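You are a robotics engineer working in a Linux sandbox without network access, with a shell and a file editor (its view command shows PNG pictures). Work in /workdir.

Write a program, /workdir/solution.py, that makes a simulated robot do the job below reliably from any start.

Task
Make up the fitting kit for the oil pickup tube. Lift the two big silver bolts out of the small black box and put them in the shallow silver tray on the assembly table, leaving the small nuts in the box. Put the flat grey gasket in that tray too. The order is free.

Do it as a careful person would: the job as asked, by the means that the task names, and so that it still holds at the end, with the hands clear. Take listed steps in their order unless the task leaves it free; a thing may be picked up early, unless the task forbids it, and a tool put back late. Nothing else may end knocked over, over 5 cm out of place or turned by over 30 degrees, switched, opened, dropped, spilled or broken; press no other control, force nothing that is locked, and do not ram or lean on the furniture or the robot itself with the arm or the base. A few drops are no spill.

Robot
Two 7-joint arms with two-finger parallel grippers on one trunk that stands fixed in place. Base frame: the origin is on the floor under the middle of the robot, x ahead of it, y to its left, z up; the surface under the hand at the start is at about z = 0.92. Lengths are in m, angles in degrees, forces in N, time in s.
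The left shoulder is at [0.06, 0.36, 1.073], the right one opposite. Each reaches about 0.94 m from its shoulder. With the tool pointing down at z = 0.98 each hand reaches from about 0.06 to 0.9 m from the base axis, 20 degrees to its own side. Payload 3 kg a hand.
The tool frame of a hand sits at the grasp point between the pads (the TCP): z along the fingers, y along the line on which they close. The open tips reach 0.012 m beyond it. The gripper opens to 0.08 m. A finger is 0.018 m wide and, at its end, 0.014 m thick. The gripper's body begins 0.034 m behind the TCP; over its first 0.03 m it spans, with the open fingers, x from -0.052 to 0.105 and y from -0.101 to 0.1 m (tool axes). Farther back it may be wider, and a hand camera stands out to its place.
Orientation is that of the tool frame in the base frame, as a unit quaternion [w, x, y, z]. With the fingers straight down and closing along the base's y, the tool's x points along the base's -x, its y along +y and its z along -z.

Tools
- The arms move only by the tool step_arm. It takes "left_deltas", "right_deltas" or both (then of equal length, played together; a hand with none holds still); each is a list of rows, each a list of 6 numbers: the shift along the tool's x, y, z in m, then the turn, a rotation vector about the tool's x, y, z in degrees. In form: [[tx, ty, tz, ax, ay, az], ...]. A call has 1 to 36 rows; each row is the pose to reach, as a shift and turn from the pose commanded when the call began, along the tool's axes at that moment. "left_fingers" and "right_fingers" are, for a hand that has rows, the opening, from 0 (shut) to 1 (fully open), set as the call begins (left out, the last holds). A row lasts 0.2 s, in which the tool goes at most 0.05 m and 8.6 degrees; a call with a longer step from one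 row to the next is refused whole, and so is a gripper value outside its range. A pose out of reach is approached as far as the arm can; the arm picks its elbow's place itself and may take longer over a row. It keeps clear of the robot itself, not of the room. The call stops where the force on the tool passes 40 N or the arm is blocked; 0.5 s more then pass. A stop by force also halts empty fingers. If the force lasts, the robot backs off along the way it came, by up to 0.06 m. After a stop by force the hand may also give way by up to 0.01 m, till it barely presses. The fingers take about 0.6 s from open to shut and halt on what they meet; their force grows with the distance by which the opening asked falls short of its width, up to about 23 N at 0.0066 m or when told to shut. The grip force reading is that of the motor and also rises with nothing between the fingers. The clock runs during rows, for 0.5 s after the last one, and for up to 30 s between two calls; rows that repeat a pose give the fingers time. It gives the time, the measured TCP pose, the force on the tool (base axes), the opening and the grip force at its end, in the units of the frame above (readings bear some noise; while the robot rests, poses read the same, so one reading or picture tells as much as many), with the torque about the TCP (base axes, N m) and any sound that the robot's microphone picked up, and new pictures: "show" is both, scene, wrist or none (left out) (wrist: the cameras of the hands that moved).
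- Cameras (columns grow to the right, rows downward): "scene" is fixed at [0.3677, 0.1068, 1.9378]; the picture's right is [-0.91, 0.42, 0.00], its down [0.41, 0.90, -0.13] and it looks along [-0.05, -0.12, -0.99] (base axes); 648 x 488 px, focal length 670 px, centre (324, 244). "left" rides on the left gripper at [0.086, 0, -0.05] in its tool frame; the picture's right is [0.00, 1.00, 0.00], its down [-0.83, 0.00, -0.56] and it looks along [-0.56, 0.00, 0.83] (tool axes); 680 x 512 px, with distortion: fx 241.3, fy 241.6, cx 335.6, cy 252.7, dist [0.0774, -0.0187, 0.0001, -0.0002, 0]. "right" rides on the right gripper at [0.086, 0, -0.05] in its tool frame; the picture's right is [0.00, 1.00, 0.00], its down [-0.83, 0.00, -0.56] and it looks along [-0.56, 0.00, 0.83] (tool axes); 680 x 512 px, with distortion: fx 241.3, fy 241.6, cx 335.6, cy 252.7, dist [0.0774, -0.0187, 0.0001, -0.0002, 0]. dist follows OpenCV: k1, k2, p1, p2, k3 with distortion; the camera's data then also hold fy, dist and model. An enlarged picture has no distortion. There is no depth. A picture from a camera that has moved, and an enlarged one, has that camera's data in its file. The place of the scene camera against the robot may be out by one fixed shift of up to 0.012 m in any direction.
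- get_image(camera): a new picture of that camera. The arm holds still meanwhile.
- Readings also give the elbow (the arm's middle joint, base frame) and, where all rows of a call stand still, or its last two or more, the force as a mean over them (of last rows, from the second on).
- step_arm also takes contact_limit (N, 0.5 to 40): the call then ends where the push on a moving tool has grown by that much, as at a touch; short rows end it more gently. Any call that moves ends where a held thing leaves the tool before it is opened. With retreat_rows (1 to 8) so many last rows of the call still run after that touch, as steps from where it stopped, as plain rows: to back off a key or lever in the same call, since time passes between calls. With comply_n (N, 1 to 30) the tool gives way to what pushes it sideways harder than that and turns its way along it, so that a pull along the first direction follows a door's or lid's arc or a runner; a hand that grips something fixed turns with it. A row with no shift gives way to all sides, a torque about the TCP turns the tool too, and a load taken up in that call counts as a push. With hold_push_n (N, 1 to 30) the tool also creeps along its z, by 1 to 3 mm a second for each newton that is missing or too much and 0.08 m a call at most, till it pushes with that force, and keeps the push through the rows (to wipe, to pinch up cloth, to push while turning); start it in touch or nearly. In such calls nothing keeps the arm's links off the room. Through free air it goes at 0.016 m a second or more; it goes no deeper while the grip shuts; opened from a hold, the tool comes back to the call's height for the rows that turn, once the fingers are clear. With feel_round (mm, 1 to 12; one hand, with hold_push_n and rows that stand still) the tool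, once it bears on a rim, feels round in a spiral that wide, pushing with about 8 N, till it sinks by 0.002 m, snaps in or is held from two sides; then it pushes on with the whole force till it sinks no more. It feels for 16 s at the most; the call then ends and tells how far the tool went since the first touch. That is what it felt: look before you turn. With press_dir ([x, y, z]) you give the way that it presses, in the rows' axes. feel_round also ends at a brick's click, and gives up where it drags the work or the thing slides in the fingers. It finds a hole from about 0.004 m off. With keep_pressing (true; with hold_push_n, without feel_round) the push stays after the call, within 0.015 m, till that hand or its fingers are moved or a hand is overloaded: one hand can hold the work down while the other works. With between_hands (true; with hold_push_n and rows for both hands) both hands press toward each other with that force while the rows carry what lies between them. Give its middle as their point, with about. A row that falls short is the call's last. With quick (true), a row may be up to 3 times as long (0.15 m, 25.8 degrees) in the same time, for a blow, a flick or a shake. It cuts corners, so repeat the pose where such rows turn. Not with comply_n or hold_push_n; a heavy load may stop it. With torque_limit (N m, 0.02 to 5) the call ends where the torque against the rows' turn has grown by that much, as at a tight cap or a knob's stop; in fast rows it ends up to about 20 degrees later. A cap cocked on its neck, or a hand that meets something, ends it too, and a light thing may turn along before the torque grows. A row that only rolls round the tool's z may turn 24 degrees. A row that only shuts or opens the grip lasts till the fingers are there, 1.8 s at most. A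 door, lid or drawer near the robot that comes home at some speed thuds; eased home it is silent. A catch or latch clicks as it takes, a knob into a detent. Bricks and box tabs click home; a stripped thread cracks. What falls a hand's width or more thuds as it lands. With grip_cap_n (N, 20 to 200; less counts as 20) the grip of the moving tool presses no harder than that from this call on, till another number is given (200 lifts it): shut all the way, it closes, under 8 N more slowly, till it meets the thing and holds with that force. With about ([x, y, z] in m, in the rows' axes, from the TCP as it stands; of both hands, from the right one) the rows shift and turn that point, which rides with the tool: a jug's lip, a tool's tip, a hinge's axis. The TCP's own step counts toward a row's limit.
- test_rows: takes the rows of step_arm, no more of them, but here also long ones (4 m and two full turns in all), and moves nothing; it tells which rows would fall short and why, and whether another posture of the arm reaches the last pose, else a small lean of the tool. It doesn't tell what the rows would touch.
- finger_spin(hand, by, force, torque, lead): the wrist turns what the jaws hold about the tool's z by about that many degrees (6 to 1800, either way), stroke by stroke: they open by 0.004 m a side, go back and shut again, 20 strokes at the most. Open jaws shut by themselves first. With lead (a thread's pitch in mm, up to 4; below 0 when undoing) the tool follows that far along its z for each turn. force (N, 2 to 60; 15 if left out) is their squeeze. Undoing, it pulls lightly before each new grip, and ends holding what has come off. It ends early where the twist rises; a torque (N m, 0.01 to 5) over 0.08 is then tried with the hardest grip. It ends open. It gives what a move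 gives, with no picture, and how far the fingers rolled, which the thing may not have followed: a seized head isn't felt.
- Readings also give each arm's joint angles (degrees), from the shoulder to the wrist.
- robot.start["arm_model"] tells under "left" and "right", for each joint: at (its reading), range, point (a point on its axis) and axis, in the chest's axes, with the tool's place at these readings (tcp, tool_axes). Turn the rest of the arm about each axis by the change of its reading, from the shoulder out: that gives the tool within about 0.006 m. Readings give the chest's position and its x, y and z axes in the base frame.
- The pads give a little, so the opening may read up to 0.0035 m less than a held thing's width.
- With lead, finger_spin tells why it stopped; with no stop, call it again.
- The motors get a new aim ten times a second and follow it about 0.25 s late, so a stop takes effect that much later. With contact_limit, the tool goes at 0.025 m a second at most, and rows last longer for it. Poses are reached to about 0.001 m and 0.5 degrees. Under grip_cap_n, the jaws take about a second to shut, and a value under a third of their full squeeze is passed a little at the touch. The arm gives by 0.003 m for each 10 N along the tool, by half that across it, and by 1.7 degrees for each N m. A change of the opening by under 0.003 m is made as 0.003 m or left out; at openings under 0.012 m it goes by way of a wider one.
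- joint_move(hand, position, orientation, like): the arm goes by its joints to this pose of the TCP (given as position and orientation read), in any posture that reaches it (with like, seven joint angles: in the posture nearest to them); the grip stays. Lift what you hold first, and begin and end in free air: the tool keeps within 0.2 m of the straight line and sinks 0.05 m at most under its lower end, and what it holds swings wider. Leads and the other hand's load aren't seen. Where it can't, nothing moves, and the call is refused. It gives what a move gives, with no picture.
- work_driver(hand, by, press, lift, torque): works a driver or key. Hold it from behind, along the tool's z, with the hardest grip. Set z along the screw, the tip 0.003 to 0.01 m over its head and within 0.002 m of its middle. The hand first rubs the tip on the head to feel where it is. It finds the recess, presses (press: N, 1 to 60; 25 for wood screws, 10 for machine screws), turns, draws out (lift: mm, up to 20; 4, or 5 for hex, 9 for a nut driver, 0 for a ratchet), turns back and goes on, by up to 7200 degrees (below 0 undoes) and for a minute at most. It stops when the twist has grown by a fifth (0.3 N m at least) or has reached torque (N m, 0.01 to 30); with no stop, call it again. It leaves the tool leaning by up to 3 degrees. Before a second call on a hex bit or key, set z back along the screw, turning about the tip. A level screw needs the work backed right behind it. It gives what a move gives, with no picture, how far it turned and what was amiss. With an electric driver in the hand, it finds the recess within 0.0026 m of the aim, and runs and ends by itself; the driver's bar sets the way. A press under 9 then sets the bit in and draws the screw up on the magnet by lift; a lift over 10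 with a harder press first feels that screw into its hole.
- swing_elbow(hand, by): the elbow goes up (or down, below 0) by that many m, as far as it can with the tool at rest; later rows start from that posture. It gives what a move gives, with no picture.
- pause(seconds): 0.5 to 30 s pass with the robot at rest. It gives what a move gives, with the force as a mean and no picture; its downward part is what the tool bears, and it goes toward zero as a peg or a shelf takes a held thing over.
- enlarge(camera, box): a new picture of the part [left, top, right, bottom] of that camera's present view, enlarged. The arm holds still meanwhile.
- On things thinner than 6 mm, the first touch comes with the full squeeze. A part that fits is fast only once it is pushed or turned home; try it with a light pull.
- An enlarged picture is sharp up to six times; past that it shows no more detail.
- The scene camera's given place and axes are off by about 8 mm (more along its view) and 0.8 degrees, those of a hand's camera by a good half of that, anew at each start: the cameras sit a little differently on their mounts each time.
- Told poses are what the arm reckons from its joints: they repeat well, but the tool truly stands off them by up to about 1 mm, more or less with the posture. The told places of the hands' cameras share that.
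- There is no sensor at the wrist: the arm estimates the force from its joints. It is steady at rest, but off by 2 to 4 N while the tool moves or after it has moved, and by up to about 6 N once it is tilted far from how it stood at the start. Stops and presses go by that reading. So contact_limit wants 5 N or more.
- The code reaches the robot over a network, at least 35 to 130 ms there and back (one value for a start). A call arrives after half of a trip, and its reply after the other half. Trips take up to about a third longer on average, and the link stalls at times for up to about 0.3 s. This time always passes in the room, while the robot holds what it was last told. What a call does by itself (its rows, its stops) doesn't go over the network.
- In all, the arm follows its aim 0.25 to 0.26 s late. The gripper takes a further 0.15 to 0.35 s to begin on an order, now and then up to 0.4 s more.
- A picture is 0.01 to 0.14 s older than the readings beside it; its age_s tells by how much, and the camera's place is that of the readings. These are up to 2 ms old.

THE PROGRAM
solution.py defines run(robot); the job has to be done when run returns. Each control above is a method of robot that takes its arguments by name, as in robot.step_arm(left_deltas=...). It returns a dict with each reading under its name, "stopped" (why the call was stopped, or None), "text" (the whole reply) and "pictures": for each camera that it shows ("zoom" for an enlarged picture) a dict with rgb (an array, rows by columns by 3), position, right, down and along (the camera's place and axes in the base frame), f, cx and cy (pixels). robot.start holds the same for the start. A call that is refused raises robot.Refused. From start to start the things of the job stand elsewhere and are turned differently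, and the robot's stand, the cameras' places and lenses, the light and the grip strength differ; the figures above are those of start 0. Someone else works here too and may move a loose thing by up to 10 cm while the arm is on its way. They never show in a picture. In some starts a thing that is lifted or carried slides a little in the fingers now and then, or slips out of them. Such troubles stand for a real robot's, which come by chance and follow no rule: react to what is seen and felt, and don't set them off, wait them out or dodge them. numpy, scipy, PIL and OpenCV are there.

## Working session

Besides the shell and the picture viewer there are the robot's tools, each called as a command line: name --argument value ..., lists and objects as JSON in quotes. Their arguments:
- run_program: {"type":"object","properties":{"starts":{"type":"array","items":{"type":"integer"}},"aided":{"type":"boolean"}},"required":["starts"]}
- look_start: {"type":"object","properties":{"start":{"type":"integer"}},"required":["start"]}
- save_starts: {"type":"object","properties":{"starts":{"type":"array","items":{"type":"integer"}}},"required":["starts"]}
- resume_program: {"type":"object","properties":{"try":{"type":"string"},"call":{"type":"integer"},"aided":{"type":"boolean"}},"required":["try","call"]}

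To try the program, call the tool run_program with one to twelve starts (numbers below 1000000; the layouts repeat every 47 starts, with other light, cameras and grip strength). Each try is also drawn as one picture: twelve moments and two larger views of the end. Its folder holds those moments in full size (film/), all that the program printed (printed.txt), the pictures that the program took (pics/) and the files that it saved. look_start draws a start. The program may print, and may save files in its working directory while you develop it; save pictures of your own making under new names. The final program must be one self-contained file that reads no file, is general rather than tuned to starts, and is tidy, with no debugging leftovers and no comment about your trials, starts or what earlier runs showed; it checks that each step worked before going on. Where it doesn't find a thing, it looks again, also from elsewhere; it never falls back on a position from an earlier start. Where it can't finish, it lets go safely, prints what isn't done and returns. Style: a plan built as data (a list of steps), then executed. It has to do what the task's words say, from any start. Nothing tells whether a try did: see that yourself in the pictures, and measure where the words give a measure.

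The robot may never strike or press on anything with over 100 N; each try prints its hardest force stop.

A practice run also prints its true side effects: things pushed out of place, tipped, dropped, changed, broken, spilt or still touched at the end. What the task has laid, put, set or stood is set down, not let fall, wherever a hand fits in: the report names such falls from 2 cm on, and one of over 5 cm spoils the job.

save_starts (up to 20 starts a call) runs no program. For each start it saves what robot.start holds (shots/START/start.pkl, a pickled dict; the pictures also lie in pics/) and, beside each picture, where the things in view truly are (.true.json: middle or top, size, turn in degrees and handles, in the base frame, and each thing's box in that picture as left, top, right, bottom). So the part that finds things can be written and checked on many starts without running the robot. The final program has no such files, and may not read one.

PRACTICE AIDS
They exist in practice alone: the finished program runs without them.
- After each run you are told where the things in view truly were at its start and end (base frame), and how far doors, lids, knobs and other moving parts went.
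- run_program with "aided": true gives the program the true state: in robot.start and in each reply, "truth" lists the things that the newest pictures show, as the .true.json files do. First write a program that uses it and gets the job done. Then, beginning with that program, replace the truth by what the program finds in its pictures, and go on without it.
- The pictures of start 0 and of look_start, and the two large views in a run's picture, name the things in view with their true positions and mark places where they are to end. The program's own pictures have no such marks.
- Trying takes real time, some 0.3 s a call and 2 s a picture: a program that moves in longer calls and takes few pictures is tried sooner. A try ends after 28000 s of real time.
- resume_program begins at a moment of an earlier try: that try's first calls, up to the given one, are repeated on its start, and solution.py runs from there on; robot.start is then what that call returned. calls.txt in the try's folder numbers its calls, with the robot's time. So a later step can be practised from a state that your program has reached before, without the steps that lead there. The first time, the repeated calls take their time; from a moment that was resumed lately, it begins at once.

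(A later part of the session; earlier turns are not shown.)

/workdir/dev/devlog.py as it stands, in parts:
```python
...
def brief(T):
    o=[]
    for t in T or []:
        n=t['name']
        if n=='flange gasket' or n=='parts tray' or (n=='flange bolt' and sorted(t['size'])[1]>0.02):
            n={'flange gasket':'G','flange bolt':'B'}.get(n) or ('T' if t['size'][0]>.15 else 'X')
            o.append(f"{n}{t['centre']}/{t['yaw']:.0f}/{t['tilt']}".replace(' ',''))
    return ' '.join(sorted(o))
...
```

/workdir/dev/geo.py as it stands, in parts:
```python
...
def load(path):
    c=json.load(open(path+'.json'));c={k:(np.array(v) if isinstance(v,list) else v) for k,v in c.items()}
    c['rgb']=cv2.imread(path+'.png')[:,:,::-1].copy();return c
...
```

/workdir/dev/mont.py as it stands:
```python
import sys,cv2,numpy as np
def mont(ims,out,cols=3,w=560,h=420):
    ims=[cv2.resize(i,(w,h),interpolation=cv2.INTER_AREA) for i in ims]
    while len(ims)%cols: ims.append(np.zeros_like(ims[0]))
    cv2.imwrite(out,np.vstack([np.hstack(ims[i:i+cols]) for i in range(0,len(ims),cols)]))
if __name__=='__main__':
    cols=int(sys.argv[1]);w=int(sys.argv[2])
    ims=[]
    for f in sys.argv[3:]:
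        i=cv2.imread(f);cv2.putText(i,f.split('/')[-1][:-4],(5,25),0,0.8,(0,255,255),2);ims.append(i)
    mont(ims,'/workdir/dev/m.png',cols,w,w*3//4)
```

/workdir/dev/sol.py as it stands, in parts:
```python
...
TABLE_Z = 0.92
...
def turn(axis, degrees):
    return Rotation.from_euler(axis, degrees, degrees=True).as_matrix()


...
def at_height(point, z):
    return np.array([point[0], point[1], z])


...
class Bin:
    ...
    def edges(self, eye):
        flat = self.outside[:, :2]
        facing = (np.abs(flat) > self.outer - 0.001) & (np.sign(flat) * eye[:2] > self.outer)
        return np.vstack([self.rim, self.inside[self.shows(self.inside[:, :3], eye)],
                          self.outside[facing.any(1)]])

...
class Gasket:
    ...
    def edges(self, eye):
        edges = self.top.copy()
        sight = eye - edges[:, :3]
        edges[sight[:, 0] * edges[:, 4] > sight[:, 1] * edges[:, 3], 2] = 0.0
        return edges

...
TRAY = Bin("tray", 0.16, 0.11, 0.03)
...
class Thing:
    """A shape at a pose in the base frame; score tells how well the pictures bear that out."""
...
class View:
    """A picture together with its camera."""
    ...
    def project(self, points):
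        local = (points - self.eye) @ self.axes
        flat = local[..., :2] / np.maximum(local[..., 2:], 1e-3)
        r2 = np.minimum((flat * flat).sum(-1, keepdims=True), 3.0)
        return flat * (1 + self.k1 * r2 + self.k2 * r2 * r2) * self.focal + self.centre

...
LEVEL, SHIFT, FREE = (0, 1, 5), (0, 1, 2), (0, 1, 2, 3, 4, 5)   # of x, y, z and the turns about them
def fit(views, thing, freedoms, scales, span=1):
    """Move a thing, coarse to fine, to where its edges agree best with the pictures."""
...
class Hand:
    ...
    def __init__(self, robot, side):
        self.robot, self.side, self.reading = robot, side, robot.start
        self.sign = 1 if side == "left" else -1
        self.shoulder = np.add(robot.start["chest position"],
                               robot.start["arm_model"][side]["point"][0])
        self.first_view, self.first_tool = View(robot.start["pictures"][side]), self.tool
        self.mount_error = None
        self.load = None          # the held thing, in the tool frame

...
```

```bash
cd /workdir; tail -n 30 runs/013_start*/log.txt; echo; ls runs/013_start0/pics
```

```text
==> runs/013_start0/log.txt <==
drag [z4.0 Fz8.9 w20.1 f1.1] [-0.3 -1. ] -88.6 short -0.1 [z-9.1 Fz0.3 w36.5 f22.6] [z10.6 Fz-2.8 w36.5 f23.4] pose [19.3 -0.3  0.4] [ 0.3 -0.7] 0.58 survived pose [20.6 -0.7  0.9] [-2.7  0.6] 0.40 
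drag [z3.9 Fz9.4 w19.8 f0.0] [0.7 2.4] -89.9 short 0.8 [z-8.2 Fz0.5 w36.5 f23.1] [z9.5 Fz-3.1 w36.5 f22.9] pose [23.4 -0.   1.2] [-0.6 -1.5] 0.61 survived pose [28.4 -0.4  1.7] [-0.5  1.1] 0.62 
drag [z3.9 Fz11.4 w19.8 f0.0] [-0.4  2.1] -89.9 short -0.1 [z-9.1 Fz-1.5 w36.5 f23.0] [z9.7 Fz-2.6 w36.5 f23.2] pose [22.4 -0.2  0.5] [0.7 0.5] 0.60 survived pose [22.3 -0.5  0.8] [0.9 0.3] 0.60 
drag [z3.7 Fz12.6 w20.1 f0.1] [0.7 1.7] -89.9 short 0.3 [z-8.8 Fz-1.1 w36.5 f23.3] [z9.8 Fz-1.7 w36.5 f23.1] pose [21.9 -0.3  0.5] [ 0.4 -1.1] 0.60 survived pose [21.7 -0.7  0.8] [ 0.6 -0.7] 0.59 
drag [z3.8 Fz10.4 w19.8 f0.0] [-0.7  3.5] -90.3 short -0.5 [z-9.1 Fz-1.0 w36.5 f22.6] [z9.7 Fz-2.9 w36.5 f23.1] pose [24.2 -0.6  0.6] [-0.   1.2] 0.60 survived pose [24.5 -1.   0.9] [0.3 0.4] 0.60 
drag [z3.7 Fz11.9 w19.8 f0.1] [0.3 2.4] -89.9 short 0.2 [z-9.0 Fz-1.2 w36.5 f23.2] [z10.2 Fz-2.1 w36.5 f22.8] pose [21.6 -0.1  0.7] [0.5 1.3] 0.61 survived pose [24.1 -0.7  0.6] [ 1.2 -1.3] 0.61 

==> runs/013_start10/log.txt <==
drag [z3.7 Fz14.0 w19.8 f0.1] [-0.7 -1. ] -90.3 short -0.1 [z-8.9 Fz1.7 w36.1 f44.9] [z10.1 Fz0.2 w36.0 f45.1] pose [25.2 -0.4  1.6] [ 1.2 -1.7] 0.60 survived pose [25.6 -0.4  1.6] [1.8 1.8] 0.59 
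drag [z3.8 Fz13.1 w20.0 f0.0] [0. 1.] -89.9 short -0.8 [z-9.6 Fz-0.5 w35.9 f45.2] [z9.9 Fz0.2 w35.9 f45.0] pose [26.  -0.8  1. ] [ 0.4 -0.2] 0.61 survived pose [25.7 -0.6  0.8] [ 0.5 -0.4] 0.60 
drag [z3.8 Fz14.0 w19.9 f0.0] [1.1 0.3] -89.9 short -0.5 [z-9.4 Fz1.3 w35.7 f44.6] [z9.8 Fz0.4 w35.7 f44.8] pose [27.  -0.5  1.5] [0.9 0.4] 0.61 survived pose [28.2 -0.3  1.2] [1.2 1.8] 0.62 
drag [z3.7 Fz12.6 w20.4 f0.0] [0.  0.7] -89.9 short -0.1 [z-8.8 Fz0.1 w35.9 f44.9] [z9.0 Fz1.2 w35.9 f45.3] pose [27.1 -0.9  1.7] [0.9 0. ] 0.62 survived pose [24.1  0.1  2. ] [-0.4  2.8] 0.42 
drag [z4.0 Fz15.3 w20.5 f0.1] [0.7 1. ] -89.4 short 0.1 [z-8.7 Fz0.5 w35.7 f45.1] [z9.9 Fz-0.4 w35.7 f45.3] pose [26.9 -0.4  1.8] [0.5 1. ] 0.62 lost in shake 0 
drag [z3.7 Fz15.0 w19.5 f0.0] [-0.7 -0.3] -89.9 short -0.2 [z-9.2 Fz0.8 w36.1 f44.9] [z10.2 Fz1.3 w36.1 f45.0] pose [25.3 -0.8  1.5] [ 0.9 -2.5] 0.60 survived pose [25.8 -0.4  1.7] [1.4 0.5] 0.62 

==> runs/013_start24/log.txt <==
drag [z56.9 Fz0.0 w20.0 f0.0] 
000_left.json
000_left.png
000_right.json
000_right.png
000_scene.json
000_scene.png
001_zoom.json
001_zoom.png
005_zoom.json
005_zoom.png
007_zoom.json
007_zoom.png
016_zoom.json
016_zoom.png
023_zoom.json
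023_zoom.png
028_zoom.json
028_zoom.png
034_zoom.json
034_zoom.png
043_zoom.json
043_zoom.png
050_zoom.json
050_zoom.png
055_zoom.json
055_zoom.png
061_zoom.json
061_zoom.png
070_zoom.json
070_zoom.png
077_zoom.json
077_zoom.png
082_zoom.json
082_zoom.png
087_zoom.json
087_zoom.png
096_zoom.json
096_zoom.png
103_zoom.json
103_zoom.png
107_zoom.json
107_zoom.png
113_zoom.json
113_zoom.png
121_zoom.json
121_zoom.png
128_zoom.json
128_zoom.png
132_zoom.json
132_zoom.png
138_zoom.json
138_zoom.png
146_zoom.json
146_zoom.png
152_zoom.json
152_zoom.png
156_zoom.json
156_zoom.png
```

```bash
cd /workdir; python3 dev/mont.py 3 560 runs/013_start0/pics/005_zoom.png runs/013_start0/pics/016_zoom.png runs/013_start10/pics/016_zoom.png shots/27/pics/000_right.png shots/19/pics/000_right.png shots/25/pics/000_right.png
```

```text
[ WARN:0@0.040] global loadsave.cpp:275 findDecoder imread_('runs/013_start10/pics/016_zoom.png'): can't open/read file: check file path/integrity
Traceback (most recent call last):
  File "/workdir/dev/mont.py", line 11, in <module>
    mont(ims,'/workdir/dev/m.png',cols,w,w*3//4)
    ~~~~^^^^^^^^^^^^^^^^^^^^^^^^^^^^^^^^^^^^^^^^
  File "/workdir/dev/mont.py", line 3, in mont
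    ims=[cv2.resize(i,(w,h),interpolation=cv2.INTER_AREA) for i in ims]
         ~~~~~~~~~~^^^^^^^^^^^^^^^^^^^^^^^^^^^^^^^^^^^^^^
cv2.error: OpenCV(4.12.0) /io/opencv/modules/imgproc/src/resize.cpp:4208: error: (-215:Assertion failed) !ssize.empty() in function 'resize'
```

View /workdir/dev/m.png

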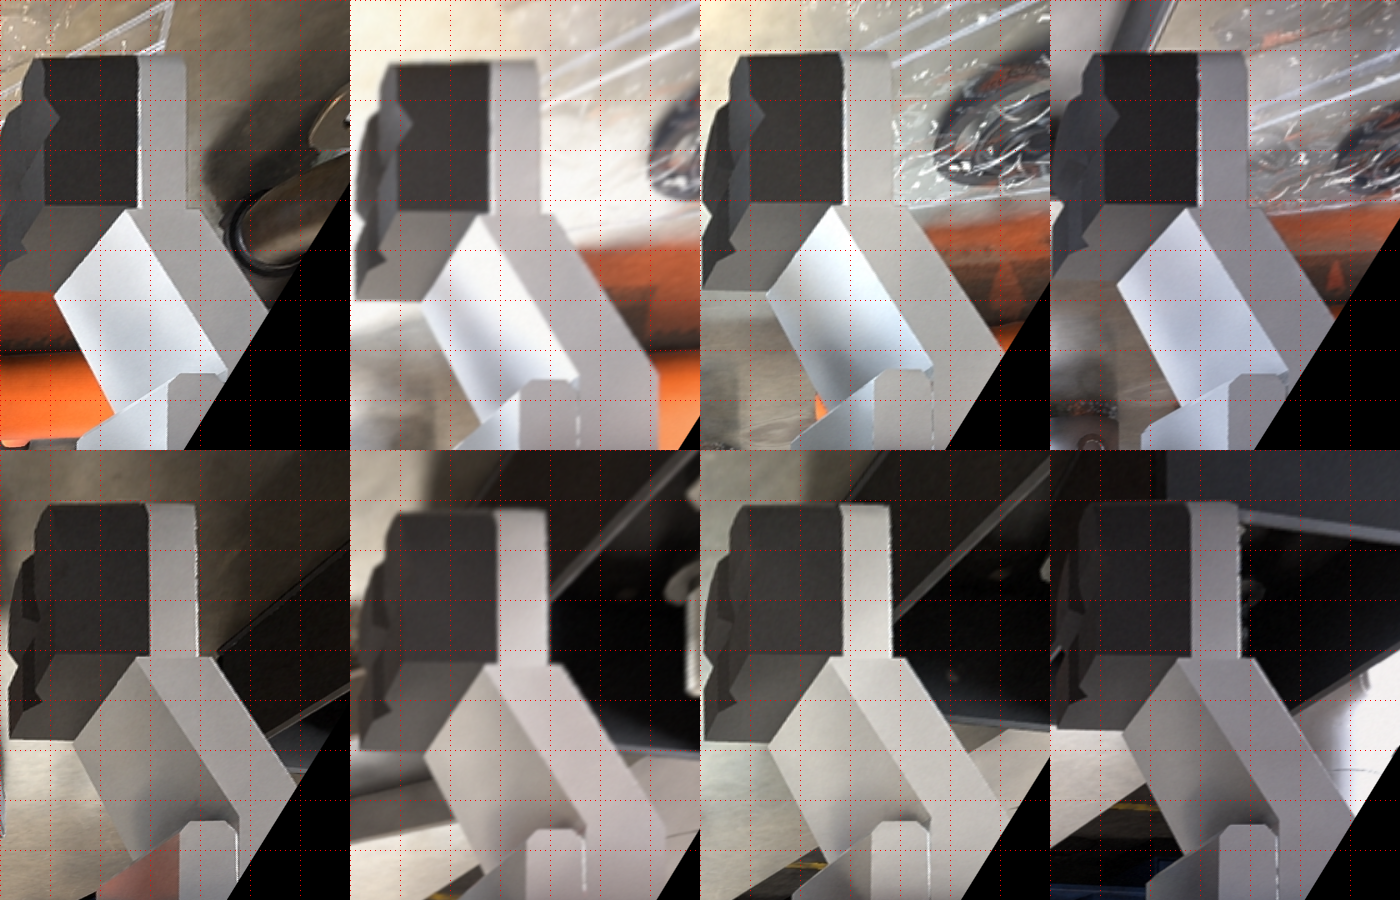

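```bash
cd /workdir; python3 dev/mont.py 3 560 runs/013_start0/pics/005_zoom.png runs/013_start0/pics/016_zoom.png $(ls runs/013_start10/pics/*zoom.png | sed -n 4p) shots/27/pics/000_right.png shots/19/pics/000_right.png shots/25/pics/000_right.png
```

```text
(no output)
```

View /workdir/dev/m.png

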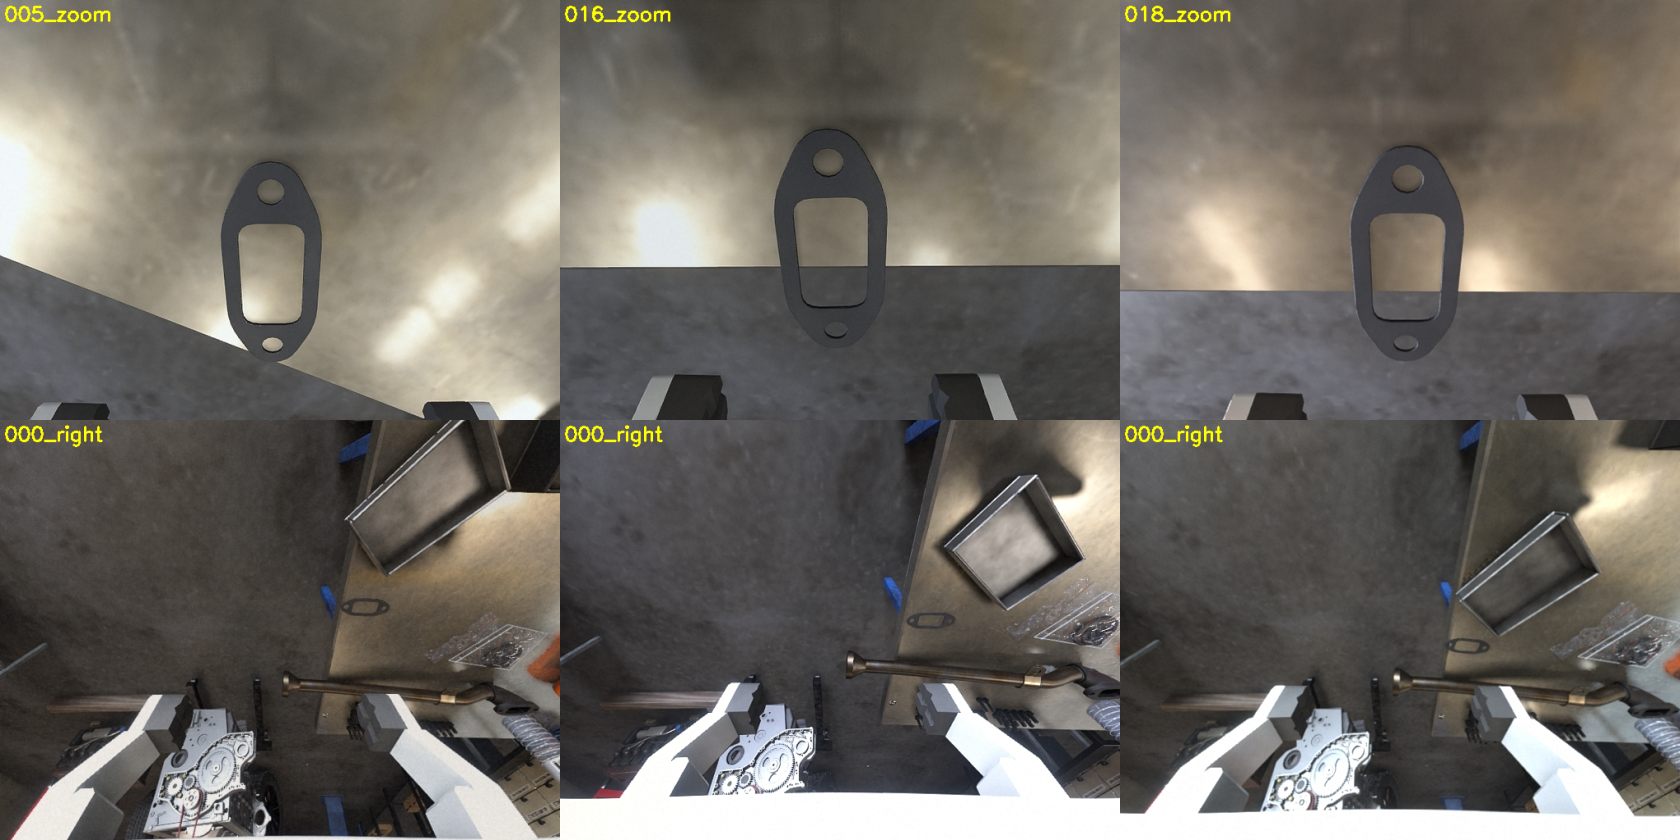

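```bash
cd /workdir; cut -c1-200 runs/013_start24/calls.txt | tail -12; python3 - <<'E'
import pickle,sys,cv2,numpy as np
sys.path.insert(0,'dev')
st=pickle.load(open('shots/0/start.pkl','rb'))
print(st['arm_model']['right']['range'],st['arm_model']['left']['range'])
from sol import *
ims=[]
for r in ('005_start0','005_start5'):
    P=pickle.load(open(f'runs/{r}/pics.pkl','rb'))
    for i,p in enumerate(P):
        if 'tray' in p['ctx'] and 'pic' in p and p['camera']!='scene':
            q=dict(p['pic']);q['rgb']=cv2.imdecode(q['rgb'],1);v=View(q,p['err'])
            t=[t for t in p['truth'] if t['name']=='parts tray' and t['size'][0]>.15][0]
            th=Thing(TRAY,at_height(t['centre'],TABLE_Z),turn('z',t['yaw']))
            f=fit([v],th,LEVEL,[0.0004,0.0002]);print(r,i,p['ctx'],np.round((f.origin-th.origin)*1000,1),round(f.yaw-th.yaw,1),round(f.score,2))
            im=cv2.resize(q['rgb'][...,::-1],None,fx=2,fy=2,interpolation=cv2.INTER_CUBIC)
            px=v.project(f.edges(v.eye)[0])*2+0.5
            for x,y in px: cv2.circle(im,(int(round(x)),int(round(y))),1,(0,0,255),-1)
            lo=np.maximum(px.min(0)-20,0).astype(int);hi=(px.max(0)+20).astype(int)
            ims.append(cv2.resize(im[lo[1]:hi[1],lo[0]:hi[0]],(800,700)))
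cv2.imwrite('dev/m.png',np.hstack(ims[:2]))
E
```

```text
3 6.7 s step_arm
4 6.8 s enlarge
5 12.7 s step_arm
6 14.3 s step_arm
7 14.5 s enlarge
8 15.9 s step_arm
9 17.2 s step_arm
10 18.0 s step_arm
11 22.7 s step_arm
12 24.0 s step_arm
13 25.3 s step_arm
14 25.5 s enlarge
[[-164.0, 164.0], [-99.0, 99.0], [-164.0, 164.0], [6.0, 174.0], [-164.0, 164.0], [-33.0, 179.0], [-209.0, 119.0]] [[-164.0, 164.0], [-99.0, 99.0], [-164.0, 164.0], [6.0, 174.0], [-164.0, 164.0], [-33.0, 179.0], [-209.0, 119.0]]
005_start0 5 inspect tray [0.2 0.  0. ] 0.1 0.45
005_start5 5 inspect tray [-1.2 -1.8  0. ] -0.4 0.54
```

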